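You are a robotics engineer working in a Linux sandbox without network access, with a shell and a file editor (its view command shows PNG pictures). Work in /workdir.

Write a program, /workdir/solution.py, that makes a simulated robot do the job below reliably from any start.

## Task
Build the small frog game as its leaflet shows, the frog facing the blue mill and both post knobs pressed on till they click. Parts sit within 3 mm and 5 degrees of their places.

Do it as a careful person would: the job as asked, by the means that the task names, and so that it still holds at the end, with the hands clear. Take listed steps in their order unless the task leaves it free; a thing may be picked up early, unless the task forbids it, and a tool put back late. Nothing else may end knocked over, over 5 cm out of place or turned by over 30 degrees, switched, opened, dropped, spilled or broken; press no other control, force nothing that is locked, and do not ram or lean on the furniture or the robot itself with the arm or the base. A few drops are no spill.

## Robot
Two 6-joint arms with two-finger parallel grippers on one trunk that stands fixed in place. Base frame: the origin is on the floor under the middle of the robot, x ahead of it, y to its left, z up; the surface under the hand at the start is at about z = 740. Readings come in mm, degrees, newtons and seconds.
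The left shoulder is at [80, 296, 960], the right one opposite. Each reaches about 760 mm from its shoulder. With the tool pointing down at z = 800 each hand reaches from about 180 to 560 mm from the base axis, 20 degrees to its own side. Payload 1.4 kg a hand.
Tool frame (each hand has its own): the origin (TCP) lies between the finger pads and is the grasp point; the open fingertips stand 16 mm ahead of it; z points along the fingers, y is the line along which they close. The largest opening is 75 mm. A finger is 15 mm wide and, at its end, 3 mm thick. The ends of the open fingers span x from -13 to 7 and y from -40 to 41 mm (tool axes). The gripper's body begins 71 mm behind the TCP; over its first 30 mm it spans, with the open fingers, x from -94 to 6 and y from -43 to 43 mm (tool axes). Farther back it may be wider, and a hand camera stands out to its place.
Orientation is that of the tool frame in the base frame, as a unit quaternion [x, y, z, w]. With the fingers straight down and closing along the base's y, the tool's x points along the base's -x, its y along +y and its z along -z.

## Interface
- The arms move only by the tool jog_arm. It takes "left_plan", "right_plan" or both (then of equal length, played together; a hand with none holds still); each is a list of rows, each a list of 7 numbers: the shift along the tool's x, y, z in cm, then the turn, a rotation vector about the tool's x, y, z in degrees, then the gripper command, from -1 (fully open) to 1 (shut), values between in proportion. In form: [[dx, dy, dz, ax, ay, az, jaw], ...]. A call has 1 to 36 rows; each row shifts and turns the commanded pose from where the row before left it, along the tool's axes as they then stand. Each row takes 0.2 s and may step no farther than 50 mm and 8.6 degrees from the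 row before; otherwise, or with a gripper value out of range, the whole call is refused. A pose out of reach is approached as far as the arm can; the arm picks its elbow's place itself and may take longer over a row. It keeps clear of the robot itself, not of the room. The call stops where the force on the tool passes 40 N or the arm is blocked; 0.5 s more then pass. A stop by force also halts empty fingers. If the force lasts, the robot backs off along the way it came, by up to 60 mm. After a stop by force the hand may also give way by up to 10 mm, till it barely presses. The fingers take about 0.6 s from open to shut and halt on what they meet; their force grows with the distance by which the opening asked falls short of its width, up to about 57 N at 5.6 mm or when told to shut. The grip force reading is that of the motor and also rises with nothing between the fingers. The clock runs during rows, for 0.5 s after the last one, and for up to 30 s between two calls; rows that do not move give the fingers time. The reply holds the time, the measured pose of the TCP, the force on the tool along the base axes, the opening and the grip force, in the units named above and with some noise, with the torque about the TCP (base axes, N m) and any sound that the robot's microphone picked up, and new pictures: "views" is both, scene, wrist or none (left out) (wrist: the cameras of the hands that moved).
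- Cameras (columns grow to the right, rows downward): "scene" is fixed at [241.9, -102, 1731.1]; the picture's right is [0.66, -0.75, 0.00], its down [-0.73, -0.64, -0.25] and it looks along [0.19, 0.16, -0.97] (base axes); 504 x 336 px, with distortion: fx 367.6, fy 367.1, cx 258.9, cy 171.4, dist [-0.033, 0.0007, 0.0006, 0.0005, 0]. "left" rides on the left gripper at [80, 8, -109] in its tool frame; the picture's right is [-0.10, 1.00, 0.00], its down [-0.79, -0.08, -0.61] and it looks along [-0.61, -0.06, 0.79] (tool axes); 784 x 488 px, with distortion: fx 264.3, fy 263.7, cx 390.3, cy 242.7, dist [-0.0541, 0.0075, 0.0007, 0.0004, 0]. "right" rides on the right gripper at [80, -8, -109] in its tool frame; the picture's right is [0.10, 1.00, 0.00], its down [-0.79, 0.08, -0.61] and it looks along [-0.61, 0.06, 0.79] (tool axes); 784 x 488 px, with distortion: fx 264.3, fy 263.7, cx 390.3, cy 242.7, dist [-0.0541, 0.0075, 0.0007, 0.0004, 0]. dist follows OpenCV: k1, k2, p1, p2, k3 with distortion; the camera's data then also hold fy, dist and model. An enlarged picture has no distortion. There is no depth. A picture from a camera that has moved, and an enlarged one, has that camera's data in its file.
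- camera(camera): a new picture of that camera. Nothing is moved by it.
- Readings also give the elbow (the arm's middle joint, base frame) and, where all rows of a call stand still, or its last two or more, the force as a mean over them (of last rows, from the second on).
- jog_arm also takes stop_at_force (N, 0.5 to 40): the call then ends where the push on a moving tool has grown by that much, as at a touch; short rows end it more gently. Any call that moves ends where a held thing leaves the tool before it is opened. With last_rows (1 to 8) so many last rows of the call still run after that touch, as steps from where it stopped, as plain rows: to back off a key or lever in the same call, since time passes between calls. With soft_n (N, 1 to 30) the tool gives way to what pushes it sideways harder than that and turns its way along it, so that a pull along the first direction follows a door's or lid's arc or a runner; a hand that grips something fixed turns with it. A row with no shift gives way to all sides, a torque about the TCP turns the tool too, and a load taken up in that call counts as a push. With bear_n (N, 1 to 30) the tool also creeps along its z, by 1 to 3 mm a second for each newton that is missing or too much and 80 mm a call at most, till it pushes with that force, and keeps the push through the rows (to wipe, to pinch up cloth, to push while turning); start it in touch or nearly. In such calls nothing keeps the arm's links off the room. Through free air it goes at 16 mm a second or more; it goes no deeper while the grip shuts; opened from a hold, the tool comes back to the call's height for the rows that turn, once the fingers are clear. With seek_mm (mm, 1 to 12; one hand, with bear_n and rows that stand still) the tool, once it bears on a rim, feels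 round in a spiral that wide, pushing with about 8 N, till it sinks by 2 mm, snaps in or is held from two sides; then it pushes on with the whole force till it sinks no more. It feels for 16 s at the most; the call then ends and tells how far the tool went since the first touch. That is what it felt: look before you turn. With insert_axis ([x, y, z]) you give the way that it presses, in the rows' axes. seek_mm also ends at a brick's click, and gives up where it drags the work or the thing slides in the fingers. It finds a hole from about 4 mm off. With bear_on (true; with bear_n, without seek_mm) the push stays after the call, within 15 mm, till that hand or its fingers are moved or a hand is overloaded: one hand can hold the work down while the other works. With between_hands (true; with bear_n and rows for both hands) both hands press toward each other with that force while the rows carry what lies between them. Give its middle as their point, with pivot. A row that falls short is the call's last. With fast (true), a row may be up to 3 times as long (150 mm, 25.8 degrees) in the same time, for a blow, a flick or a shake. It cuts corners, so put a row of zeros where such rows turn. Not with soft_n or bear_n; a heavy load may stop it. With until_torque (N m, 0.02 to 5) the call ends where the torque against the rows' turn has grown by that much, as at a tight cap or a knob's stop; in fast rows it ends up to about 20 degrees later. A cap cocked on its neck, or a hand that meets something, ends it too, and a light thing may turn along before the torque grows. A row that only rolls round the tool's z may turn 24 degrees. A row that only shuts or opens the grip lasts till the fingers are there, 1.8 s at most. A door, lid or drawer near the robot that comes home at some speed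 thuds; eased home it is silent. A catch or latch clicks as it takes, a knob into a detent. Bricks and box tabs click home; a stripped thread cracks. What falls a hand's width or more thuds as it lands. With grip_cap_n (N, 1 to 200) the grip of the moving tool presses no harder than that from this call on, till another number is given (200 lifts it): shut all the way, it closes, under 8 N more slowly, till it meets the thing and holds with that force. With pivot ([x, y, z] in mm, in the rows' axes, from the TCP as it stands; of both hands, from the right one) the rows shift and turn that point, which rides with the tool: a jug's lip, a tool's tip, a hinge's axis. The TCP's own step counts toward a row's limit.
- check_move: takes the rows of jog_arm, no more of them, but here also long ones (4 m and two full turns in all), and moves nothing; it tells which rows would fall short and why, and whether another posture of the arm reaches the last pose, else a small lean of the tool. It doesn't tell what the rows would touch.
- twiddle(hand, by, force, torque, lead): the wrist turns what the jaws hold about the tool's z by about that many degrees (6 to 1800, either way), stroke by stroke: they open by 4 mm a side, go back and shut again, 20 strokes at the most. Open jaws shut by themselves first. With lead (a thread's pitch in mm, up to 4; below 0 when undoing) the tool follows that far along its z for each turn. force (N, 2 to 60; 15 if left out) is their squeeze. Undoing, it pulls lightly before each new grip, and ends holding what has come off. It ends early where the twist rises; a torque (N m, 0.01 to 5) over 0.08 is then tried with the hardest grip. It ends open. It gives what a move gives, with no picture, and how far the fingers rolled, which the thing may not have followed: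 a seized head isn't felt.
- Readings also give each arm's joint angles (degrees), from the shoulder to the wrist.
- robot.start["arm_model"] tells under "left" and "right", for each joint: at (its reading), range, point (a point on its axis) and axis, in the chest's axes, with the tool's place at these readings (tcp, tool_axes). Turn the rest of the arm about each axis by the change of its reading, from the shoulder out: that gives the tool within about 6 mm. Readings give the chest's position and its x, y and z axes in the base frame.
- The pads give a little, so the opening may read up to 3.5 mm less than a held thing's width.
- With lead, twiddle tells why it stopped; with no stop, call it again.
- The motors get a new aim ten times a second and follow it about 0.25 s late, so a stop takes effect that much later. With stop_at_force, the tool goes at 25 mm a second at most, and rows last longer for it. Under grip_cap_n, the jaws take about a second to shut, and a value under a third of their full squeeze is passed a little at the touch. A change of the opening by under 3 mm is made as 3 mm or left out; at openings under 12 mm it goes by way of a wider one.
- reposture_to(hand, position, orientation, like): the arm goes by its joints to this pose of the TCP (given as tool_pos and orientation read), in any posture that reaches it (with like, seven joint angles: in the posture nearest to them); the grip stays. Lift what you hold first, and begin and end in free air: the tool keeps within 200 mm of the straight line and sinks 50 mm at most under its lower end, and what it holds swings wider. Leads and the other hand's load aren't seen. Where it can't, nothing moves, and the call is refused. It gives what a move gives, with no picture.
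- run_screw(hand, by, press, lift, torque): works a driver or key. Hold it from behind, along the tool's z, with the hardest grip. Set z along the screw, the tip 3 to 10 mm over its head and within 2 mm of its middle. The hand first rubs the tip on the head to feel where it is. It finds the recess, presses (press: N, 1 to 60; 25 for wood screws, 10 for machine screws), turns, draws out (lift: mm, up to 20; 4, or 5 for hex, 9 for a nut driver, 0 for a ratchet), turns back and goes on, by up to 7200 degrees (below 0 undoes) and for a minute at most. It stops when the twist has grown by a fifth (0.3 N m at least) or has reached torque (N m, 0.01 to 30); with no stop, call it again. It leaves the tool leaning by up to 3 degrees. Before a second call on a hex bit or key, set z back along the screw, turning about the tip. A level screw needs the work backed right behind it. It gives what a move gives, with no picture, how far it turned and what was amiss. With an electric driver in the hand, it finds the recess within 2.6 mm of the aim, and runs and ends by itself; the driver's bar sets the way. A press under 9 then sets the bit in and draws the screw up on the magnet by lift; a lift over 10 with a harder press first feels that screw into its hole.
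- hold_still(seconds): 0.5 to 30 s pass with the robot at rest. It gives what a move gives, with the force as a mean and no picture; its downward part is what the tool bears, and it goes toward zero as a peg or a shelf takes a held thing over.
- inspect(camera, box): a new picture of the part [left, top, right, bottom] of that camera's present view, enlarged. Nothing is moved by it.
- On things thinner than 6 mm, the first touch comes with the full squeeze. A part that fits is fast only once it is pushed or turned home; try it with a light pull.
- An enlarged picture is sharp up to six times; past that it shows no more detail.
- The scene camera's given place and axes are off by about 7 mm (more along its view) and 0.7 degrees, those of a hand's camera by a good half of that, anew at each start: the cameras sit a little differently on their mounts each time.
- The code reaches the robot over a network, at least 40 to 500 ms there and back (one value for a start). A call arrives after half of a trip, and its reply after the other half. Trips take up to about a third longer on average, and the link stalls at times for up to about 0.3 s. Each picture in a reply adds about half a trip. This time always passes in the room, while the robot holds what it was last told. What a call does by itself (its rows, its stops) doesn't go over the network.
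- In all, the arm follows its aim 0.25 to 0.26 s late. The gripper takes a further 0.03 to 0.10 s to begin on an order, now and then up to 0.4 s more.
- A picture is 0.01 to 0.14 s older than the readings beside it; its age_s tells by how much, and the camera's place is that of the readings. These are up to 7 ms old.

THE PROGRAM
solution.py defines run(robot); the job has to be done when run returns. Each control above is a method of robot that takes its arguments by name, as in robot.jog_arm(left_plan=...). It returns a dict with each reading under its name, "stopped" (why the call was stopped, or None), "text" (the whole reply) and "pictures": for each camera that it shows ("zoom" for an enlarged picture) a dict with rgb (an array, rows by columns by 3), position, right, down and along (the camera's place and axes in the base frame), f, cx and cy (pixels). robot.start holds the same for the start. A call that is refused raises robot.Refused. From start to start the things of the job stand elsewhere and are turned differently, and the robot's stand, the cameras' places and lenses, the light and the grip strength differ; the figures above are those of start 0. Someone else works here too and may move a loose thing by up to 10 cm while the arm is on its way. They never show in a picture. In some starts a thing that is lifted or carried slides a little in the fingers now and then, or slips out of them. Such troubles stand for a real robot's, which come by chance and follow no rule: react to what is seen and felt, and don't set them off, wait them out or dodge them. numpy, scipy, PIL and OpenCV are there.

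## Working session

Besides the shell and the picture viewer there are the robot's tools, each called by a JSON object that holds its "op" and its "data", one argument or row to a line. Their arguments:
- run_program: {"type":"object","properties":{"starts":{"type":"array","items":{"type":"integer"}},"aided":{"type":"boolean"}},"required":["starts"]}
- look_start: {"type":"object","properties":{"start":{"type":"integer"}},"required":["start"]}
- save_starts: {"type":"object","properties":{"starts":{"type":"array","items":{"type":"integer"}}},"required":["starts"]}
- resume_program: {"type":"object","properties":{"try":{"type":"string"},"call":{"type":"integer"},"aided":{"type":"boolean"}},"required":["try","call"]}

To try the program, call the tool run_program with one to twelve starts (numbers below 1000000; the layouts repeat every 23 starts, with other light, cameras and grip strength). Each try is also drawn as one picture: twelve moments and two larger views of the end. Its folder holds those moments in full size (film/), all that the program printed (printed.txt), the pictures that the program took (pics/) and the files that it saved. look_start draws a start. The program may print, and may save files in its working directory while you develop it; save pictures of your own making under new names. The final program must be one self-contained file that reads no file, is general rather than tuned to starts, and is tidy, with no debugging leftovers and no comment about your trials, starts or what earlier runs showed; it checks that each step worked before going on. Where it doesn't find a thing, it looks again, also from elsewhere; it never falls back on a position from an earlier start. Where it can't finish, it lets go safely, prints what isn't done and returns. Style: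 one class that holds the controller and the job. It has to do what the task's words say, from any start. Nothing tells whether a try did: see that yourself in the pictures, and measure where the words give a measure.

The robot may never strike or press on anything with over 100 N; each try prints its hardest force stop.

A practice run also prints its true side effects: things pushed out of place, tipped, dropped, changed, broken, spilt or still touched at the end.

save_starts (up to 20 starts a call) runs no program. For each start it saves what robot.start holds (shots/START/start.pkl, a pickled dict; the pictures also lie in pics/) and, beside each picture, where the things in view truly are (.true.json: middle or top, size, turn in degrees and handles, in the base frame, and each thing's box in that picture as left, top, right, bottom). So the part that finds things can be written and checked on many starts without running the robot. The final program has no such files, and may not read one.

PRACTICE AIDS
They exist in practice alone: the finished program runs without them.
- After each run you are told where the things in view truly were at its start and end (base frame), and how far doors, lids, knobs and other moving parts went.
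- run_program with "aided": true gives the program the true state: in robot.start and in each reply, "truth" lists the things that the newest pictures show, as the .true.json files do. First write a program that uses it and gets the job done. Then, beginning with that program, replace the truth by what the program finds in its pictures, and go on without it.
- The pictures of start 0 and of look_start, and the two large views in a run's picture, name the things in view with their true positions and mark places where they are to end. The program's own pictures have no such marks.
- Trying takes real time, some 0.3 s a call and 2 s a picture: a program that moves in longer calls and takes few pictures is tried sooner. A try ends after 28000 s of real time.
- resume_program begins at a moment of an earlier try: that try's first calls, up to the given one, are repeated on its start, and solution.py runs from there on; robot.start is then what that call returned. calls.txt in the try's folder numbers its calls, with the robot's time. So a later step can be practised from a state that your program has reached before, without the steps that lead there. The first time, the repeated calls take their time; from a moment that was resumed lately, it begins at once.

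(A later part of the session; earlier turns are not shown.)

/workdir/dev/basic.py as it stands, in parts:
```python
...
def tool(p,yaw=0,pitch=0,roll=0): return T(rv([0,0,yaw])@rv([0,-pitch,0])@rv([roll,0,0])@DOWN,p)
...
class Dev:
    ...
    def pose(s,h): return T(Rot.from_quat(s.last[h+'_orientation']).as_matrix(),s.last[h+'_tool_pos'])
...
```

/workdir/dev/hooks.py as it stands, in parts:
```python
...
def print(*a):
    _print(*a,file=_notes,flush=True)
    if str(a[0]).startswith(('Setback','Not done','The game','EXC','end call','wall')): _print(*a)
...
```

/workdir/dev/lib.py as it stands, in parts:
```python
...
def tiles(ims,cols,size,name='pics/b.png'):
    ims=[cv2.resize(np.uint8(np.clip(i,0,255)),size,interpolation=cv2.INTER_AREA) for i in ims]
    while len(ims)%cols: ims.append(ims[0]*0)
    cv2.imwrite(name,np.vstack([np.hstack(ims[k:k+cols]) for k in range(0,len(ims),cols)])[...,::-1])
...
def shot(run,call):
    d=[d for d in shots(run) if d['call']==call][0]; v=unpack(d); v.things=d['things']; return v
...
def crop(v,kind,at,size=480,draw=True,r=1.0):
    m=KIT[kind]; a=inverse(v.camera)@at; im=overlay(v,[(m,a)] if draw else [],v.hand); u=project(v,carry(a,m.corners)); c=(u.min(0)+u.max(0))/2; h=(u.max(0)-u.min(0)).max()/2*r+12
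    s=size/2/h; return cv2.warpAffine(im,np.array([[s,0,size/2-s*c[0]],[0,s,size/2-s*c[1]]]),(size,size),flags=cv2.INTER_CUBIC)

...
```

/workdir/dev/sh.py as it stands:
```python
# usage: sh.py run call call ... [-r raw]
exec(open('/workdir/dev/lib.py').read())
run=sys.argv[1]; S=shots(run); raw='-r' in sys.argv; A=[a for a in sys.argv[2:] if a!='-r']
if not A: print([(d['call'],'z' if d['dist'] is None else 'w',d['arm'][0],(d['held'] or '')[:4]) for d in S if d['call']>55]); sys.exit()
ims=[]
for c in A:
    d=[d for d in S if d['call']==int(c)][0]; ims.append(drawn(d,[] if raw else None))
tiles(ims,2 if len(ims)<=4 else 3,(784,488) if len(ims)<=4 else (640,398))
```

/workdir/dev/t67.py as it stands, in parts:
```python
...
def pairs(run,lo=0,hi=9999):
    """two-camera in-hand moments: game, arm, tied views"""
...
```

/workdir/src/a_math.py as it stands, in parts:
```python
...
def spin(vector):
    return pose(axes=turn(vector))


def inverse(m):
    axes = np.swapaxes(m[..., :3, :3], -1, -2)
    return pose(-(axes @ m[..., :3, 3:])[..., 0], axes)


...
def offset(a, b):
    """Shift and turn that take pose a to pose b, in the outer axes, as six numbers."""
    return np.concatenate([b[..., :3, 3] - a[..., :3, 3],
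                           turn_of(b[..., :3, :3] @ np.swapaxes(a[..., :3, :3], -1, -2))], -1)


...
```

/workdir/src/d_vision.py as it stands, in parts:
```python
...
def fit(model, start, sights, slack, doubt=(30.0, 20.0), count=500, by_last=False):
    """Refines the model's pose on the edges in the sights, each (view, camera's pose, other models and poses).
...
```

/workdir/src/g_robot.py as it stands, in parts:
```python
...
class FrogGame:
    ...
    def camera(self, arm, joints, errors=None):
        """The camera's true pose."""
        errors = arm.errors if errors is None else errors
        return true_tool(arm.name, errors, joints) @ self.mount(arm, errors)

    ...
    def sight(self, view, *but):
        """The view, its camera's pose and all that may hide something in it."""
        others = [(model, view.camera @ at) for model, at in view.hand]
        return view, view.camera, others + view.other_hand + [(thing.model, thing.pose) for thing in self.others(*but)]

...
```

```bash
cd /workdir && sed -n '1,/sits frog/p' runs/041_start113/notes.txt | cut -c1-150; sed -n '/PICK side/,/PICK rail/p' runs/041_start113/notes.txt | grep -v "^pull" | cut -c1-150
```

```text
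survey 20 17 80 [0, 0, 0, 0, 0, 0, 0, 0, 0, 0, 0, 0, 0, 0, 0, 0, 0] 150.9
spot sun 1.0 [ 268. -271.  766.]
spot bridge 0.79 [208.  23. 759.]
spot mill 0.78 [ 555. -267.  749.]
spot knob 0.68 [225. 191. 752.]
spot bridge 0.66 [225. -36. 761.]
spot frog 0.65 [ 339. -283.  758.]
spot knob 0.04 [632.  42. 778.]
spot knob 0.66 [249. 256. 750.]
spot knob 0.09 [624. 196. 754.]
stock base(435 -34 818 y-80 t0) side board(377 169 785 y-13 t1) side board(385 206 785 y-13 t0) back board(394 242 795 y166 t0) board holder(386 206 7
== call 77 t=219 cpu=105 PICK frog right w38 d4 sq1 c2.0 tilt 44 from (349 -266 745 y-31 t36) to 0
confirm frog 0.35 0.37 564 [ 5.5 -2.4 -3.4  0.1 -0.1  0. ]
confirm frog 0.25 0.16 1187 [ 0.8  0.2 -0.6  0.2  0.4  0.1]
Setback: the frog is not where it was
   (call 84)
  -- search, call 84
spot frog 0.54 [ 340. -284.  760.]
== call 98 t=278 cpu=130 PICK frog right w38 d9 sq1 c2.3 tilt 43 from (351 -267 745 y-32 t35) to 0
confirm frog 0.25 0.26 564 [ 2.  -1.3  0.7 -0.2  0.9  0.3]
confirm frog 0.22 0.13 1172 [ 3.3  2.  -3.8 -0.5  0.1 -0.3]
Setback: the frog is not where it was
   (call 104)
  -- search, call 104
spot frog 0.58 [ 340. -283.  758.]
== call 116 t=330 cpu=145 PICK frog right w38 d12 sq1 c2.6 tilt 44 from (350 -267 745 y-32 t36) to 0
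confirm frog 0.37 0.39 566 [ 4.  -1.7 -3.1  0.2 -0.2  0.2]
confirm frog 0.25 0.16 1168 [ 1.2 -0.2 -0.4  0.2  0.2  0.1]
Setback: the frog is not where it was
   (call 122)
  -- search, call 122
spot frog 0.29 [ 339. -281.  759.]
== call 135 t=380 cpu=159 PICK frog right w38 d12 sq1 c2.1 tilt 37 from (348 -266 743 y-31 t29) to 0
confirm frog 0.27 0.26 560 [ 2.8 -4.8  0.6 -0.3 -1.  -0.7]
confirm frog 0.17 0.11 1158 [ 2.4  0.7 -1.7  0.6 -0.3  0.4]
Setback: the frog is not where it was
   (call 141)
  -- search, call 141
spot frog 0.61 [ 341. -284.  759.]
== call 153 t=417 cpu=174 PICK frog right w38 d4 sq1 c2.2 tilt 44 from (351 -267 745 y-32 t36) to 0
confirm frog 0.37 0.36 563 [ 3.8 -1.3 -3.4 -0.  -0.2  0.3]
confirm frog 0.26 0.17 1166 [ 1.1 -0.2 -0.7  0.1  0.3  0.2]
confirm frog 0.25 0.24 1814 [-0.4 -1.3 -0.8 -1.4  1.6  0.9]
gripped frog 38.5 37.5 0.4
  in hand 0.35 586 [ 0.2  0.9  5.2  1.6 -2.   0.2] 1 taken 0.24 601 other 0.35 586 [ 0.5  0.9  5.3  2.2 -2.3  1.3]
  -- put, call 165
  in hand 0.35 573 [-0.1 -0.6 -1.1  0.6 -0.8  0.3] 1
watch 0.44 [ 290.6  120.  1025.2]
  in hand 0.43 1028 [ 0.   0.   0.  -0.4  0.2 -0.3] 2
hover frog [-0.8 -2.3 17.9 -0.1  0.6  0.2] 2.47
entered [ 0.2  0.7  3.8  0.2  0.  -0.1] [0.4, 1.2, -0.5]
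lowered [ 0.3  0.4 -1.5  0.2  0.2 -0. ] [-1.9, -0.1, -0.5]
sits frog True 0.4 1174 [ 0.7 -0.3 -0.9  0.2  0.1 -0.1]
== call 303 t=688 cpu=245 PICK side board left w8 d4 sq1 c0.1 tilt 8 from (377 169 750 y-13 t1) to 1
confirm side board 0.96 0.97 198 [-2.   0.3  2.2 -0.5 -0.3  0. ]
confirm side board 0.95 0.93 396 [-0.2 -0.  -0.7 -0.4  0.2 -0.2]
gripped side board 8.0 7.1 0.3
  unslot 1.5 -0.3 91 9
  in hand 0.73 165 [-0.2 -0.7 -1.   1.6  1.4  0.1] 1
  -- put, call 315
  in hand 0.56 174 [ 0.9  0.3 -2.1  1.5  1.8  0.2] 1
watch 0.4 [ 353.  -161.4 1073.6]
  in hand 0.56 325 [ 2.   0.4 -0.6 -0.7 -3.4 -0.5] 2
hover side board [-13.9  -2.1  38.4   0.7  -3.3   0.5] 14.28
  in hand 0.55 324 [ 0.7 -0.2 -0.2  0.3 -0.3  0.2] 2
hover side board [-8.1 -1.7 33.8 -0.1  1.  -0.4] 8.33
  in hand 0.57 325 [ 0.5 -0.1 -0.4  0.3 -0.   0.1] 2
hover side board [-9.4 -0.5 37.6 -0.3  1.6 -0.4] 9.49
entered [-9.  -3.4 31.1 -1.2  1.9 -0.1] [-3.0, -2.7, 5.7]
  wiggle 4 [-7.5 -2.2 30.4 -1.2  1.5 -0.2] [-1.1, -4.1, 6.7] False
  wiggle 7 [-5.9 -0.3 29.9 -0.6  0.8  0.2] [0.0, -4.5, 6.9] False
  wiggle 10 [-4.4 -0.2 30.3 -0.1  0.6  0. ] [2.0, -5.4, 8.3] False
  wiggle 13 [-2.7  0.6 28.5 -0.1 -0.1 -0.4] [1.5, -4.4, 8.5] False
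  in hand 0.56 325 [ 0.6  0.1 -1.3 -0.3  1.5  0.1] 2
hover side board [-9.8 -3.6 35.1 -0.2  3.   0.5] 10.6
  in hand 0.55 321 [ 1.1  0.   0.6 -0.3 -0.5 -0.2] 2
hover side board [-9.6  2.5 37.   0.6  1.   0.1] 9.96
  in hand 0.56 318 [-0.2 -0.1 -1.2  0.7 -0.5  0. ] 2
hover side board [-11.4   7.5  38.2   0.9   1.9   0.1] 13.74
entered [-11.3   3.   38.5   0.7   1.5  -0.4] [-4.7, -1.1, 6.1]
  wiggle 4 [-10.    2.4  36.5   0.5   1.2  -0.3] [-1.4, -3.3, 7.7] False
  wiggle 7 [-9.1  2.2 35.2  0.1  0.9 -0.2] [1.9, -3.3, 9.2] False
  wiggle 10 [-8.3  2.3 35.4  0.4  0.9 -0. ] [1.6, -3.5, 9.9] False
  wiggle 13 [-8.2  1.9 34.6  0.3  0.8  0.2] [1.9, -3.8, 10.8] False
  in hand 0.56 320 [ 2.2  0.3  0.4 -0.9 -1.7 -0.1] 2
hover side board [-11.5   6.6  40.1   2.2   0.6   0.7] 13.91
  in hand 0.53 316 [ 1.  -0.2  0.2  0.1 -0.3  0. ] 2
hover side board [-14.1   8.   34.4   1.9   1.9  -0.1] 16.3
  in hand 0.57 320 [ 0.2  0.   0.1  0.1 -0.  -0. ] 2
hover side board [-14.8   6.4  39.2   0.8   2.8   0.3] 16.43
entered [-11.6   5.4  37.1   0.9   1.5  -0.1] [-0.7, -2.9, 8.3]
  wiggle 4 [-10.4   4.2  34.8   1.    1.1  -0.3] [0.3, -2.9, 7.8] False
  wiggle 7 [-10.    3.6  34.6   0.9   1.1  -0.1] [0.7, -2.9, 10.4] False
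  wiggle 10 [-9.8  3.5 34.1  0.7  0.8 -0.1] [0.5, -1.3, 10.1] False
  wiggle 13 [-8.9  2.7 34.2  0.7  0.7  0.1] [2.5, -2.1, 12.1] False
  in hand 0.57 319 [ 0.3 -0.  -0.9  0.4 -1.7  0.1] 2
hover side board [-14.4   5.1  40.6   0.9   1.    0.1] 15.35
  in hand 0.54 323 [ 0.6 -0.2  0.1  0.2 -0.5  0.1] 2
hover side board [-16.7   5.2  41.2   1.    2.7  -0.1] 17.49
base moved [10.8  8.6 -0.9  0.1 -0.4 -3.1]
  in hand 0.56 315 [ 0.4  0.  -0.2  0.1  0.  -0. ] 2
hover side board [-17.1   5.5  37.2   1.6   2.7   1.9] 19.25
entered [-17.    6.5  32.6   1.    3.1   0.3] [-0.8, -1.4, 3.8]
  wiggle 4 [-14.2   6.2  30.9   0.4   2.6   0.3] [2.3, -2.9, 5.8] False
  wiggle 7 [-5.9  6.8 29.6  1.1  0.7  0.7] [4.1, -3.0, 4.2] False
  wiggle 10 [-2.   6.4 25.9  1.1 -0.   0.8] [4.8, -3.6, 4.6] False
  wiggle 13 [ 5.6  1.9 24.1 -0.1 -1.5  0.1] [6.1, -4.3, 4.6] False
lowered [ 6.4  2.7 18.5 -0.4 -1.6  0.2] [2.7, -1.5, 11.0]
  wiggle 4 [ 4.5  1.4 15.2  0.  -1.1  0.4] [4.2, -2.8, 9.9] False
  wiggle 6 [ 4.3  0.1 14.6  0.6 -1.2  0.7] [3.3, -2.5, 9.7] False
  wiggle 8 [ 3.8 -0.4 14.2  0.3 -1.   0.4] [3.2, -1.5, 9.8] False
  wiggle 8 [ 3.2 -1.1 13.5  0.  -1.   0.3] [3.2, -2.0, 11.3] False
Setback: the side board does not go into its place
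   (call 420)
  -- put, call 421
  in hand 0.61 154 [ 3.2  0.2  3.2 -4.9  3.2 -2.1] 1
down 0.5 6.9 [-2.4, 0.7, 4.0]
down -2.0 7.0 [2.3, -1.5, 6.3]
down -4.5 6.9 [3.1, -1.8, 7.1]
down -7.0 6.7 [2.2, -0.7, 7.8]
down -9.5 6.5 [-6.5, 1.0, 6.6]
confirm side board 0.79 0.85 185 [ 0.   6.4 -1.1  1.2  0.7 -2.2]
== call 439 t=943 cpu=277 PICK side board left w8 d9 sq1 c0.6 tilt 16 from (386 206 750 y-13 t0) to 1
base moved [10.1  4.8  1.  -0.1 -0.4 -6.3]
Setback: the base has been moved
   (call 442)
== call 442 t=951 cpu=281 PICK side board left w8 d4 sq1 c0.6 tilt 9 from (514 198 742 y84 t1) to 1
confirm side board 0.46 0.52 198 [ 0.5  5.3  2.5  1.2 -0.3  0.2]
confirm side board 0.64 0.66 396 [ 0.3 -1.1  1.1 -0.6  0.  -0.1]
gripped side board 8.0 7.1 1.0
  in hand 0.69 170 [ 2.1 -0.  -2.4  0.7  0.6 -0.4] 1
  -- put, call 452
  in hand 0.67 175 [-1.8 -0.2  0.5 -0.3  0.4 -0.2] 1
watch 0.45 [ 319.9 -127.8 1060. ]
  in hand 0.58 332 [-3.9 -1.1  1.9  3.1  0.   0.5] 2
hover side board [-10.5  -1.9  34.8  -2.6   0.   -0.9] 10.96
  in hand 0.63 326 [-1.3 -0.1 -0.7  0.4 -0.8  0. ] 2
hover side board [-0.2  0.8 37.7 -0.1 -0.5  0.2] 0.99
entered [ 0.   1.3 36.   0.4 -0.7 -0.1] [-0.3, -0.8, 8.3]
  wiggle 4 [-0.2  0.1 35.5  0.4 -0.6  0.6] [0.7, -1.1, 9.1] False
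  wiggle 7 [-0.8 -0.1 34.4  0.2 -0.5  0.3] [2.6, -3.6, 9.6] False
  wiggle 10 [-3.4 -2.5  9.2  0.   2.  -0.6] [5.2, -3.0, 2.6] False
lowered [-2.1 -1.1  7.1 -0.9  0.2 -0.5] [4.2, -2.4, 4.0]
  wiggle 4 [-0.7  0.8  7.4 -0.4 -0.1 -0.2] [3.8, -2.3, 5.2] False
  wiggle 6 [-0.6  1.   7.4 -0.2  0.2  0. ] [5.3, -3.0, 5.8] False
  wiggle 8 [-0.1  1.7  7.2  0.2  0.2  0.2] [4.7, -2.2, 6.1] False
  wiggle 8 [-0.1  1.2  7.2  0.4  0.1  0.2] [4.3, -2.1, 7.2] False
  in hand 0.64 321 [-0.1 -0.2  0.5  0.4 -1.6  0.3] 2
hover side board [ 0.7 -2.3 32.4 -0.1 -1.5 -0.7] 3.26
entered [-0.5 -0.2 36.2 -0.3 -0.6 -0.2] [1.7, -2.5, 9.4]
  wiggle 4 [-0.4  0.1 35.7 -0.2 -0.3 -0.3] [-2.8, -1.7, 9.8] False
  wiggle 7 [-0.1  0.9 35.3  0.2 -0.3 -0.1] [1.9, -2.9, 10.7] False
  wiggle 10 [-0.2  0.9 34.4  0.4 -0.2  0.2] [1.5, -3.2, 11.0] False
  wiggle 13 [-0.7  0.4 34.2  0.2 -0.   0.1] [1.2, -3.8, 11.8] False
  in hand 0.61 324 [-0.6  0.1 -0.2  0.1 -3.2 -0.2] 2
hover side board [ 2.1  0.4 36.2  0.2 -3.1 -0.2] 2.32
entered [ 0.9 -1.2 37.4 -0.6 -1.1  0.1] [1.2, -3.1, 9.7]
  wiggle 4 [ 0.8 -0.4 37.9 -0.3 -0.8 -0.1] [0.9, -1.7, 8.5] False
  wiggle 7 [ 0.4 -0.1 36.8 -0.2 -0.8  0.5] [3.9, -3.5, 11.3] False
  wiggle 10 [ 0.7  0.7 37.   0.1 -0.7  0.2] [3.4, -4.2, 10.0] False
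  wiggle 13 [ 0.8  0.4 36.3  0.6 -0.5  0.1] [2.9, -3.9, 12.2] False
  in hand 0.61 320 [ 0.9 -0.2  0.6  0.5 -2.6  0.2] 2
hover side board [-2.1 -0.  36.9 -0.3 -2.9 -0.1] 2.24
Setback: the left arm does not reach
   (call 504)
  -- put, call 505
  in hand 0.83 149 [-2.2  2.5  4.  -6.4 -1.6 -2.1] 1
down 0.5 7.2 [0.8, 0.3, 6.2]
down -2.0 7.0 [1.6, 0.9, 6.4]
down -4.5 6.8 [1.2, 0.1, 7.1]
down -7.0 6.6 [-0.1, 1.1, 6.9]
down -9.5 4.9 [-0.3, 0.7, 8.3]
confirm side board 0.8 0.83 198 [-4.5 -0.6 -2.4 -0.4 -0.3 -1.4]
== call 522 t=1111 cpu=304 PICK side board left w8 d4 sq1 c0.5 tilt 8 from (522 209 740 y-123 t1) to 1
confirm side board 0.95 0.95 181 [ 0.7  0.5  1.2 -0.1 -0.3  0.2]
confirm side board 0.91 0.88 379 [ 0.5 -0.6 -0.8  0.  -0.1 -0. ]
gripped side board 8.0 7.1 2.7
  in hand 0.87 160 [ 0.3  1.1  0.   0.9 -1.7 -0.2] 1
  -- put, call 534
  in hand 0.71 169 [ 0.2 -0.3 -0.7  0.2  0.5  0.1] 1
watch 0.4 [ 353.  -161.4 1073.6]
  in hand 0.54 320 [-0.2  1.  -2.7 -1.4  0.4 -0.4] 2
hover side board [-17.    1.4  32.7   1.8   0.7   0.7] 17.18
  in hand 0.57 306 [-0.   0.6 -0.1 -1.   0.6 -0.1] 2
hover side board [ 0.7  0.7 37.7  0.5  0.4  0.4] 1.48
entered [-1.4  0.9 19.7  0.   0.1  0.1] [-4.2, 1.9, -0.1]
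lowered [ 0.1  0.7  1.7  0.  -0.1  0.1] [2.4, -1.0, 3.5]
  wiggle 4 [ 0.5  0.1  2.4 -0.1 -0.  -0. ] [3.9, -2.4, 6.2] False
  wiggle 6 [ 0.5  0.2  2.3 -0.   0.   0.1] [3.1, -2.3, 4.7] False
  wiggle 8 [ 0.4  0.5  1.4 -0.  -0.1  0.1] [4.0, -3.0, 6.5] False
  wiggle 8 [ 0.9  1.   1.2  0.1 -0.4  0.2] [5.2, -2.8, 6.3] False
sits side board True 0.43 308 [ 0.5 -0.   0.4  0.3  0.9 -0.2]
== call 561 t=1182 cpu=318 PICK side board left w8 d9 sq1 c7.2 tilt 40 from (386 206 750 y-13 t0) to 0
confirm side board 0.81 0.81 167 [-0.3  0.1  1.8 -0.2  0.2 -0.2]
confirm side board 0.86 0.9 386 [ 1.7 -0.3 -0.4  0.2  0.   0.1]
gripped side board 8.0 7.1 1.5
  unslot 1.5 0.1 66 4
  in hand 0.81 140 [-0.4 -1.4  0.4 -0.  -0.2 -0.2] 1
  -- put, call 573
  in hand 0.77 141 [-0.1 -0.1  0.3  0.  -0.2 -0. ] 1
watch 0.5 [ 498.3 -337.7 1114.3]
  in hand 0.81 298 [ 0.4  0.6 -0.7 -1.5  0.1  0.5] 2
hover side board [-13.8  -0.4  40.4   1.4  -0.2   0.7] 13.91
  in hand 0.73 284 [ 0.1 -0.   0.1 -0.1  0.2  0.1] 2
hover side board [-1.9  0.5 26.9  0.5  0.5  0. ] 1.93
entered [-0.9  1.2 23.7  0.2  0.2 -0. ] [-0.2, 0.9, 2.2]
lowered [-0.3  0.9 -0.2  0.2  0.2  0.1] [1.4, -2.3, 3.3]
sits side board True 0.59 279 [ 1.1 -0.1 -0.2  0.4 -0.1  0. ]
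== call 596 t=1246 cpu=333 PICK back board left w8 d4 sq1 c11.6 tilt 24 from (394 242 750 y166 t0) to (476 116 740 y180 t0)
confirm back board 0.99 0.99 218 [-1.1 -0.1 -0.2  0.2  0.2 -0.1]
confirm back board 0.97 0.95 451 [-0.1  0.9  1.6  0.1  0.4 -0. ]
gripped back board 8.0 7.4 1.5
  unslot 1.5 0.0 18 3
  in hand 0.95 193 [-0.6  0.7  0.9  0.2 -0.9 -0.5] 1
  -- put, call 608
  in hand 0.91 192 [ 0.4  0.   0.1 -0.3  0.2 -0.1] 1
down 0.5 -0.4 [-0.1, 0.7, 0.7]
down -2.0 -1.4 [-0.8, 0.1, 1.0]
down -4.5 -1.6 [0.3, -0.4, 2.5]
confirm back board 0.88 0.88 235 [ 0.3 -0.9 -0.6 -0.3 -0.5  0. ]
== call 620 t=1291 cpu=344 PICK back board right w8 d4 sq1 c4.8 tilt 56 from (328 -81 740 y-86 t0) to 0
confirm back board 0.84 0.84 173 [ 3.3  0.5 -0.7 -0.1  0.7  0. ]
confirm back board 0.46 0.19 407 [-0.7  1.6 -1.3  0.9  0.2  0.2]
Setback: the back board is not where it was
   (call 626)
  -- search, call 626
slotted back board 0.02 28 [ 25.7 -11.4  -0.2   0.1  -0.  180. ]
spot back board 0.44 [331. -84. 796.]
== call 640 t=1347 cpu=361 PICK back board right w8 d4 sq1 c5.4 tilt 56 from (332 -84 752 y-86 t1) to 0
confirm back board 0.97 0.98 163 [ 1.3 -4.4 -8.3 -1.2 -0.1 -0. ]
confirm back board 0.62 0.62 400 [ 1.6 -0.3  0.9  0.9 -0.4  0. ]
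gripped back board 8.0 7.1 1.0
  in hand 0.34 186 [ 0.5 -1.8 -0.3 -0.6 -0.9 -1. ] 1 taken 0.34 186 other 0.45 198 [ 2.1  2.3  9.   1.4  1.1 -0.1]
  -- put, call 650
  in hand 0.66 186 [ 2.2  1.8 -0.1  0.8 -0.2  0.5] 1
watch 0.44 [ 366.8   81.  1143.7]
  in hand 0.54 429 [ 3.9  0.2  5.2 -0.5 -0.3  0.6] 2
hover back board [-6.8  3.6 94.4 -1.3  1.   0.5] 8.41
  in hand 0.53 424 [ 0.2  0.2  0.3 -0.9  0.4  0.4] 2
hover back board [-7.8  1.8 90.7  0.2  2.6  0.4] 8.45
  in hand 0.66 424 [-3.   0.7 11.4 -0.1 -0.9  0. ] 2
hover back board [12.6  6.7 92.4 -0.4 -1.5 -0.5] 14.95
entered [ 1.5  3.5 87.3  0.5 -0.5  0.2] [5.0, 0.4, 1.2]
  wiggle 4 [-1.1  2.8 93.2  0.8 -0.9  0.4] [5.7, 0.5, 1.0] False
  wiggle 7 [-1.6  0.2 85.3  0.2  0.2  0.1] [3.8, 0.9, -1.0] False
  wiggle 10 [ 0.6 -0.1 81.7  0.2  0.3 -0. ] [5.1, 0.4, -0.1] False
lowered [ 0.4  1.9  3.5  0.7 -0.2  0.1] [2.2, 0.5, 2.4]
  wiggle 4 [ 0.9  1.2 -3.5  0.2 -0.1  0. ] [3.8, -0.2, 0.6] False
sits back board True 0.95 206 [ 0.4  0.   0.2  0.1 -0.4 -0.1]
== call 682 t=1433 cpu=376 PICK rail right w24 d12 sq1 c6.2 tilt 32 from (282 1 740 y-87 t0) to 0
```

```bash
cd /workdir && export OMP_NUM_THREADS=1 && cat dev/t69.py dev/t70.py; python3 dev/sh.py 041_start113 | tr ')' '\n' | grep "'[wz]'" | awk -F'[(,]' '$3>305 && $3<545 {printf "%s%s%s ", $3,$5,$6}' | tr -d "'"
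```

```text
exec(open('dev/t67.py').read().rsplit("if __name",1)[0])
import io,contextlib
for run in sys.argv[1:]:
  S=shots(run); out=[]; last=None
  for c,g,arm,V,base in pairs(run):
    th=arm.held; m=th.model; i=[t is th for t in g.things].index(True); ss=[g.sight(v,th) for v in V]; tool=g.tool(arm)
    nx=[d for d in S if d['call']>c+1 and d['arm']==arm.name][0]; old=None
    if nx['held']: old=tool@inverse(g.tool(arm,nx['joints']))@nx['things'][i][1]
    key=arm.guesses[0].tobytes()
    if last and (last[0]==key or run=='040_start91' and c>400): arm.grip,arm.guesses=last[1:]
    t0=time.time()
    with contextlib.redirect_stdout(io.StringIO()): g.check_grip(arm,V)
    last=(key,arm.grip,arm.guesses); sh=lambda p:'%d/%d'%tuple(100*fit(m,p,[s],1,(.3,.3),900).share for s in ss)
    o=offset(base@min(m.seats@m.same[:,None] if False else [s@a for s in m.seats for a in m.same],key=lambda s:apart(base@s,th.pose)[0]+apart(base@s,th.pose)[1]),th.pose)
    out.append('%d:%s'%(c,sh(th.pose))+('' if old is None else '(%s d%.0f)'%(sh(old),norm(carry(old,m.corners)-carry(th.pose,m.corners)).max())))
  print(run[4:],*out,flush=True)
exec(open('dev/t67.py').read().rsplit("if __name",1)[0])
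ims=[]
for a in sys.argv[1:]:
  run,c=a.split(':')
  for c,g,arm,V,base in pairs(run,int(c),int(c)):
    th=arm.held; g.check_grip(arm,V); ims+=[crop(v,th.kind,th.pose,480,r=r) for v,r in zip(V,(1.1,0.9))]
tiles(ims[::2]+ims[1::2],len(ims)//2,(480,480))
307 l  309 l  314 l side 315 l side 317 l side 320 l side 321 r  326 l side 327 r  332 l side 333 r  344 l side 345 r  350 l side 351 r  356 l side 357 r  368 l side 369 r  374 l side 375 r  380 l side 381 r  392 l side 393 r  398 l side 399 r  404 l side 405 r  424 l side 426 l side 438 l  442 l  445 l  447 l  452 l side 454 l side 457 l side 458 r  463 l side 464 r  479 l side 480 r  491 l side 492 r  503 l side 504 r  508 l side 510 l side 521 l  525 l  527 l  534 l side 536 l side 539 l side 540 r  
```

```bash
cd /workdir && export OMP_NUM_THREADS=1 && cat dev/t67.py | head -30; python3 - <<'E'
exec(open('/workdir/dev/lib.py').read())
ims=[]
for c in (315,317,326,327,463,464,545,546):
    v=shot('041_start113',c); tool=v.camera@v.hand[0][1]
    at=max((p for k,p in v.things if k=='side board'),key=lambda p:p[2,3])
    ims.append(crop(v,'side board',at,480,r=1.1))
tiles(ims,4,(480,480))
E
```

```text
exec(open('dev/lib.py').read())
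def pairs(run,lo=0,hi=9999):
    """two-camera in-hand moments: game, arm, tied views"""
    S=shots(run); st=sorted(int(f[-7:-4]) for f in glob.glob(rundir(run)+'/state_*.pkl'))
    for a,b in zip(S,S[1:]):
        if a['held'] and 'board' in a['held'] and b['arm']!=a['arm'] and b['call']==a['call']+1 and lo<=a['call']<=hi:
            g=state(run,max(c for c in st if c<a['call'])); arm=g.arms[a['arm']]
            if not arm.held: continue
            v,w=unpack(a),unpack(b); arm.joints=v.joints; arm.other.joints=w.joints; arm.gap=a['gap']
            i=[t is arm.held for t in g.things].index(True); arm.held.pose=a['things'][i][1]; arm.first=arm.grip; arm.grip=inverse(g.tool(arm))@arm.held.pose
            b1,b2=g.find_base(v),g.find_base(w)
            if b1 is None or b2 is None: continue
            yield a['call'],g,arm,[tied(w,b2,b1),v],b1
if __name__=='__main__':
  ims=[]
  for c,g,arm,V,base in pairs('040_start91',350,390):
    th=arm.held; m=th.model; ss=[g.sight(v,th) for v in V]; tool=g.tool(arm); axes=block_diag(tool[:3,:3],tool[:3,:3]); doubt=axes@np.diag(np.array([2.5,1.2,2.5,2.5,3,2.5])**-2)@axes.T
    R=[]; t0=time.time()
    for ang in (-6,0,6,12,18,24):
        for dx in (-6,0,6):
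            r=fit(m,tool@pose(10*Z)@spin(ang*Y)@pose(-10*Z)@arm.guesses[0]@pose(dx*X),ss,4,doubt,900,True); r.o=offset(pose(10*Z),inverse(tool)@r.pose@inverse(arm.guesses[0])@pose(10*Z)); R.append(r)
    R.sort(key=lambda r:-r.score*r.share); print(c,'%.1fs'%(time.time()-t0),' | '.join('%.2f %d %s'%(r.share,r.points,r.o[[0,2,4]].round(1)) for r in R[:6]),offset(base@m.seats[1],R[0].pose)[[0,2,4]])
    ims.append(crop(V[0],th.kind,R[0].pose,420,r=1.2))
  tiles(ims,3,(420,420))
```

View /workdir/pics/b.png

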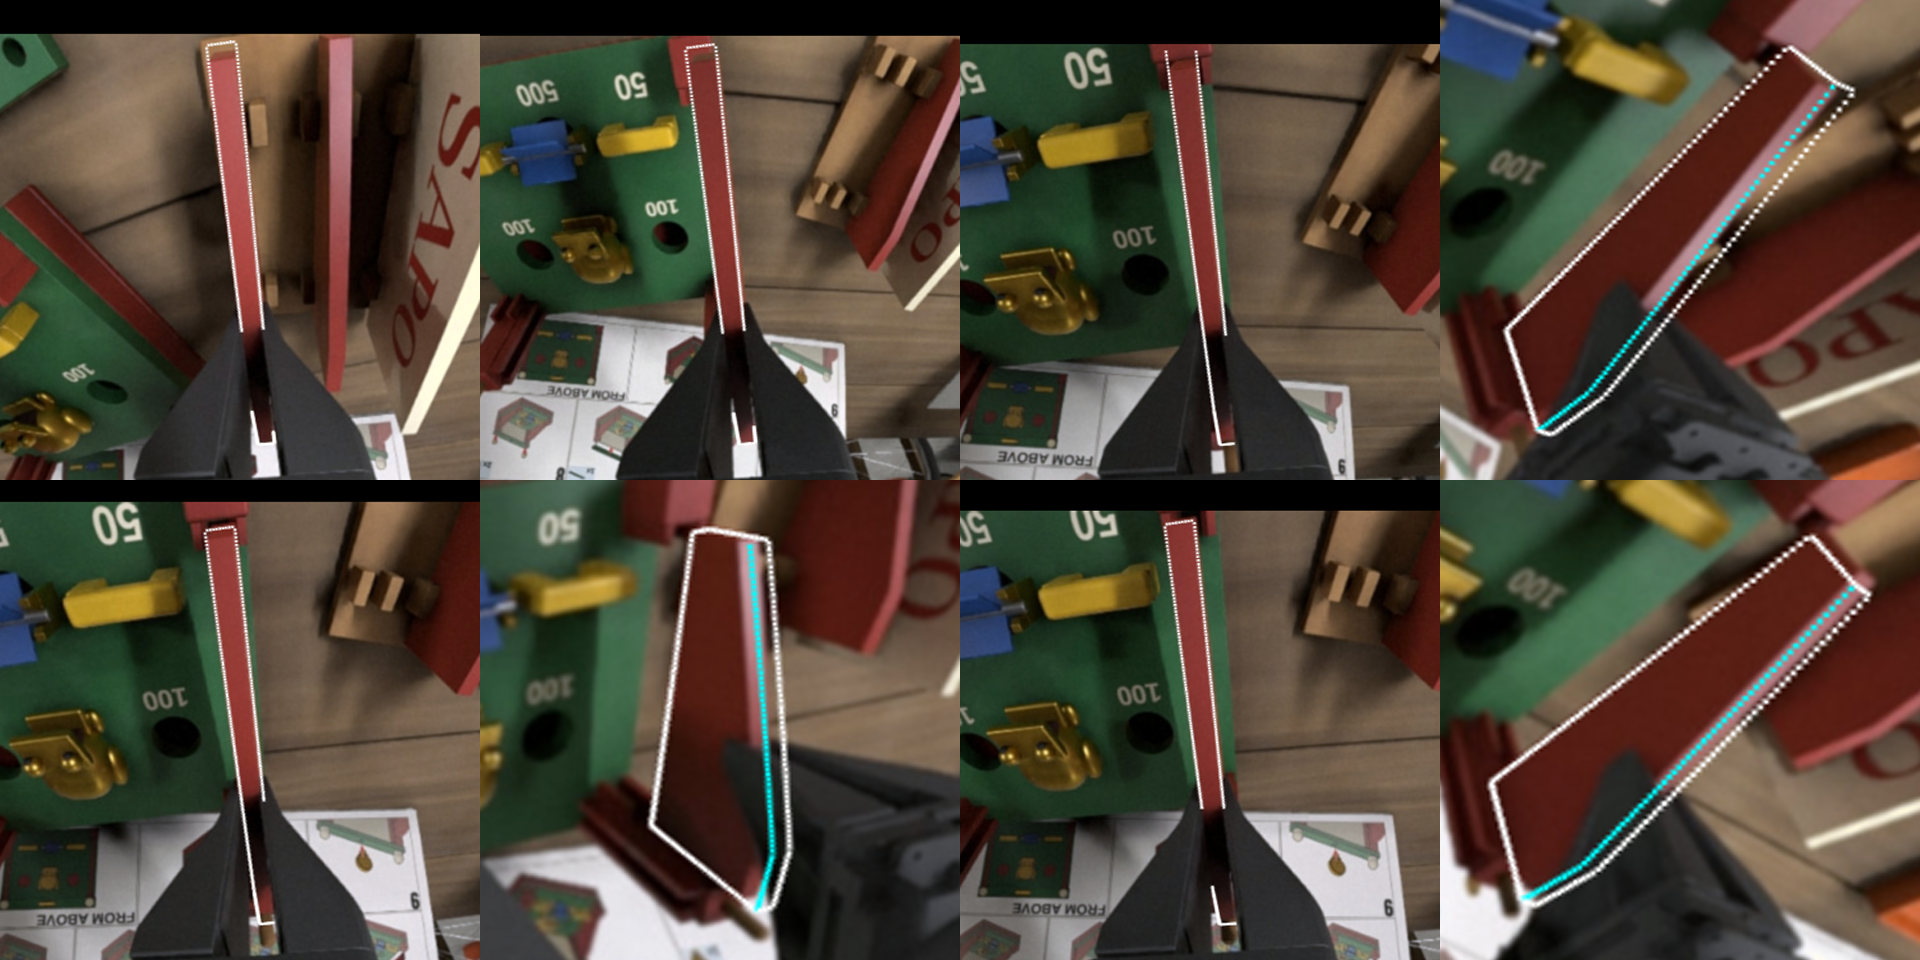

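```bash
cd /workdir && export OMP_NUM_THREADS=1 && sed -n '1,/^def visible_outline/p' src/d_vision.py; sed -n '/^def outline/,$p' src/b_shapes.py; cat > dev/t76.py <<'E'
exec(open('dev/t67.py').read().rsplit("if __name",1)[0])
ims=[]
for a in sys.argv[1:]:
  run,c=a.split(':')
  for c,g,arm,V,base in pairs(run,int(c),int(c)):
    th=arm.held; m=th.model; ss=[g.sight(v,th) for v in V]; tool=g.tool(arm); axes=block_diag(tool[:3,:3],tool[:3,:3]); doubt=axes@np.diag(np.array([2.5,.6,2.5,.3,3,.3])**-2)@axes.T
    R=[]; t0=time.time()
    for ang in (-8,-4,0,4,8):
        for dx in (-6,0,6):
          for dz in (-4,0,4,8):
            r=fit(m,tool@pose((dx,0,10+dz))@spin(ang*Y)@pose(-10*Z)@arm.guesses[0],ss,3,doubt,900,True); r.o=offset(pose(10*Z),inverse(tool)@r.pose@inverse(arm.guesses[0])@pose(10*Z)); R.append(r)
    sh=lambda p:'%d/%d'%tuple(100*fit(m,p,[s],1,(.3,.3),900).share for s in ss)
    R.sort(key=lambda r:-r.score*r.share); print(c,'%.1fs'%(time.time()-t0),' | '.join('%.2f %s %s'%(r.share,sh(r.pose),r.o.round(1)) for r in R[:4]),offset(base@m.seats[1],R[0].pose)[[0,2,4]], offset(g.base.pose,base))
    ims+=[crop(v,th.kind,R[0].pose,480,r=1.1) for v in V]
tiles(ims[::2]+ims[1::2],len(ims)//2,(480,480))
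E
python3 dev/t76.py 041_start113:{320,326,463,545}
```

```text
# ---------------------------------------------------------------- pictures

WOBBLE = 2.0        # mm by which views from different postures disagree
ROUGH = 0.2         # mm by which a model's edges may be off
SHADE = np.float32(1 / 64)      # the unit in which a view keeps its colours


def project(view, points):
    """Pixels of points that are given in the camera's frame."""
    xy = points[..., :2] / np.maximum(points[..., 2:], 1.0)
    if view.dist is not None:
        k1, k2, p1, p2 = view.dist[:4]
        x, y = xy[..., :1], xy[..., 1:]
        r2 = np.minimum(x * x + y * y, 5)
        xy = xy * (1 + k1 * r2 + k2 * r2 * r2) + np.concatenate(
            [2 * p1 * x * y + p2 * (r2 + 2 * x * x), p1 * (r2 + 2 * y * y) + 2 * p2 * x * y], -1)
    return xy * view.focal + view.centre


def rays_of(view, pixels):
    """Directions, in the camera's frame, that the pixels look along."""
    pixels = np.asarray(pixels, float)
    rays = np.concatenate([(pixels - view.centre) / view.focal, np.ones_like(pixels[..., :1])], -1)
    for _ in range(8):
        rays[..., :2] += (pixels - project(view, rays)) / view.focal
    return unit(rays)


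def within(view, pixels, margin=0):
    return ((pixels >= margin) & (pixels <= view.size - 1 - margin)).all(-1)


def sample(image, pixels):
    """The image's values at an array (n, m, 2) of pixels."""
    return cv2.remap(image, pixels.astype(np.float32), None, cv2.INTER_LINEAR, borderMode=cv2.BORDER_REPLICATE)


def ramp(value, low, high):
    return np.clip((value - low) / (high - low), 0, 1)


def likeness(rgb):
    """How well each colour of the kit fits each of these values, from 0 to 1, along a new last axis."""
    r, g, b = np.moveaxis(np.log(rgb + 5), -1, 0)
    warm, cold, light = r - g, b - g, rgb.max(-1)
    return np.stack([
        ramp(warm, -0.04, -0.16) * ramp(cold, 0.08, -0.04),
        ramp(warm, 0.42, 0.58) * ramp(cold + 0.6 * warm, -0.28, -0.12),
        ramp(cold, -0.56, -0.78) * ramp(warm, 0.7, 0.52) * ramp(warm - 0.5 * cold, 0.05, 0.25),
        ramp(cold, 0.12, 0.25) * ramp(warm, -0.04, -0.15),
        ramp(warm, 0.16, 0.11) * ramp(warm, -0.08, -0.03) * ramp(cold, -0.5, -0.38) * ramp(cold, -0.03, -0.1) * ramp(light, 35, 65),
        ramp(warm, 0.1, 0.17) * ramp(warm, 0.5, 0.4) * ramp(cold, -0.72, -0.6) * ramp(cold, -0.12, -0.24),
        ramp(cold, -0.22, -0.12) * ramp(cold, 0.25, 0.15) * ramp(np.abs(warm), 0.2, 0.1) * ramp(light, 130, 90),
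        np.full_like(warm, 0.5)], -1)


def make_view(picture, balance=np.ones(3)):
    """The picture with its colours balanced. What is too bright to have a colour is taken for cream."""
    rgb = picture["rgb"].astype(np.float32) * np.float32(balance)
    glare = (ramp(picture["rgb"].max(-1), 235.0, 252.0) * ramp(picture["rgb"].min(-1), 170.0, 200.0))[..., None]
    rgb = np.float32(rgb + glare * (rgb[..., 1:2] * (1.03, 1.0, 0.82) - rgb))
    axes = np.c_[picture["right"], picture["down"], picture["along"]]
    return Record(rgb=np.uint16(cv2.GaussianBlur(rgb, (0, 0), 0.6) / SHADE), size=np.array(rgb.shape[1::-1]),
                  focal=np.array([picture["f"], picture.get("fy", picture["f"])]),
                  centre=np.array([picture["cx"], picture["cy"]]), dist=picture.get("dist"), wobble=WOBBLE,
                  camera=pose(picture["position"], Rotation.from_matrix(axes).as_matrix()))


def tied(view, seen, at):
    """The view, with its camera moved so that what it shows at the pose seen comes to lie at the other pose."""
    return Record(**{**vars(view), "camera": at @ inverse(seen) @ view.camera, "wobble": 0.4})


def visible_outline(view, model, at, others, count):
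def outline(model, eye, spacing):
    """Points on the edges that the model shows to the eye: outer contours, creases and hole rims.

    A face that is seen under the model's glancing angle mirrors its surroundings, and counts as turned away.
    """
    facing = (model.sides * unit(eye - model.ends.mean(1))[:, None]).sum(2) - np.sin(np.radians(getattr(model, "glancing", 0)))
    bend = (model.sides[:, 0] * model.sides[:, 1]).sum(1)
    contour = (facing.max(1) > 0) & (facing.min(1) <= 0) & ~model.hole
    crease = (facing.min(1) > 0.08) & (bend < 0.6) & ~model.hole | model.hole & (facing[:, 0] > 0.15)
    edges = np.flatnonzero(contour | crease)
    spans = model.ends[edges, 1] - model.ends[edges, 0]
    lengths = norm(spans)
    counts = np.diff(np.round(np.r_[0, np.cumsum(lengths)] / spacing)).astype(int)
    k = np.repeat(np.arange(len(edges)), counts)
    shares = (np.arange(len(k)) - np.repeat(np.cumsum(counts) - counts, counts) + 0.5) / counts[k]
    e = edges[k]
    trim = np.minimum(model.fillet[e] / lengths[k], 0.3)
    points = model.ends[e, 0] + spans[k] * (trim + shares * (1 - 2 * trim))[:, None]
    ridge = model.sides[e].sum(1)
    across = unit(np.cross(spans[k], points - eye))
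    across *= np.sign((across * np.where(model.hole[e, None], model.sides[e, 1], ridge)).sum(1) + 1e-9)[:, None]
    points += model.fillet[e, None] * (np.where(contour[e, None], across, unit(ridge)) - ridge / (1 + bend[e, None]))
    found = [(points, across, model.colour[e], np.where(model.hole[e], 2, contour[e]))]
    for piece in model.pieces:
        if piece.oval:
            middle, radii = piece.oval
            toward = (eye - middle) / radii
            far = norm(toward)
            first = unit(np.cross(toward, (0.31, 0.57, 0.76)))
            count = max(6, int(2 * np.pi * radii.mean() / spacing))
            ball = toward / far ** 2 + ring(np.sqrt(max(1 - far ** -2, 0)), count) @ [first, np.cross(toward / far, first)]
            found.append((middle + ball * radii, unit(ball / radii), np.full(count, piece.colour), np.ones(count, int)))
    points, across, colours, kinds = (np.concatenate(column) for column in zip(*found))
    seen = ~hidden(model, eye, points)
    return Record(points=points[seen], across=across[seen], colour=colours[seen], kind=kinds[seen])

320 1.0s 0.50 49/47 [-3.8  0.1 -0.2  0.   0.6 -0.2] | 0.49 50/42 [-3.4  0.  -0.6  0.1 -0.  -0.1] | 0.48 50/42 [-3.4  0.  -0.2  0.  -0.  -0.1] | 0.49 39/56 [ 1.5  0.2 -0.7  0.   0.6 -0.2] [-7.98 36.46 -2.07] [ 0.72  0.59 -0.53  0.01 -0.17 -0.08]
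326 1.0s 0.51 38/60 [ 3.8  0.2 -1.7  0.2 -0.3 -0.1] | 0.50 38/60 [ 6.7  0.3 -1.1  0.   0.5 -0.2] | 0.49 39/56 [ 3.6  0.1 -1.2  0.1 -0.2 -0.1] | 0.49 40/54 [-1.1  0.   0.5 -0.1  0.6 -0.1] [-8.77 31.51  1.7 ] [ 2.24  1.39 -0.57  0.09 -0.32 -0.  ]
463 1.0s 0.54 37/69 [ 6.9  0.4  1.8  0.1  1.6 -0.3] | 0.53 34/69 [ 7.2  0.5  1.4  0.1  1.8 -0.2] | 0.53 42/60 [-5.7  0.2  3.3  0.   1.6 -0.2] | 0.51 36/70 [ 1.   0.3  2.6  0.   1.7 -0.2] [-12.53  34.02   0.9 ] [-0.88  1.39 -0.32  0.1  -0.34  0.1 ]
545 1.1s 0.50 43/47 [ 0.4  0.  -4.4  0.  -0.5 -0.1] | 0.49 32/65 [ 5.9  0.2 -5.   0.  -0.4 -0.2] | 0.46 43/40 [ 0.5 -0.1 -4.4 -0.  -1.   0. ] | 0.45 17/67 [ 0.3  0.1 -4.   0.   2.9 -0. ] [ 0.74 38.43  0.11] [-0.91  1.71  0.07  0.16 -0.25 -0.05]
```

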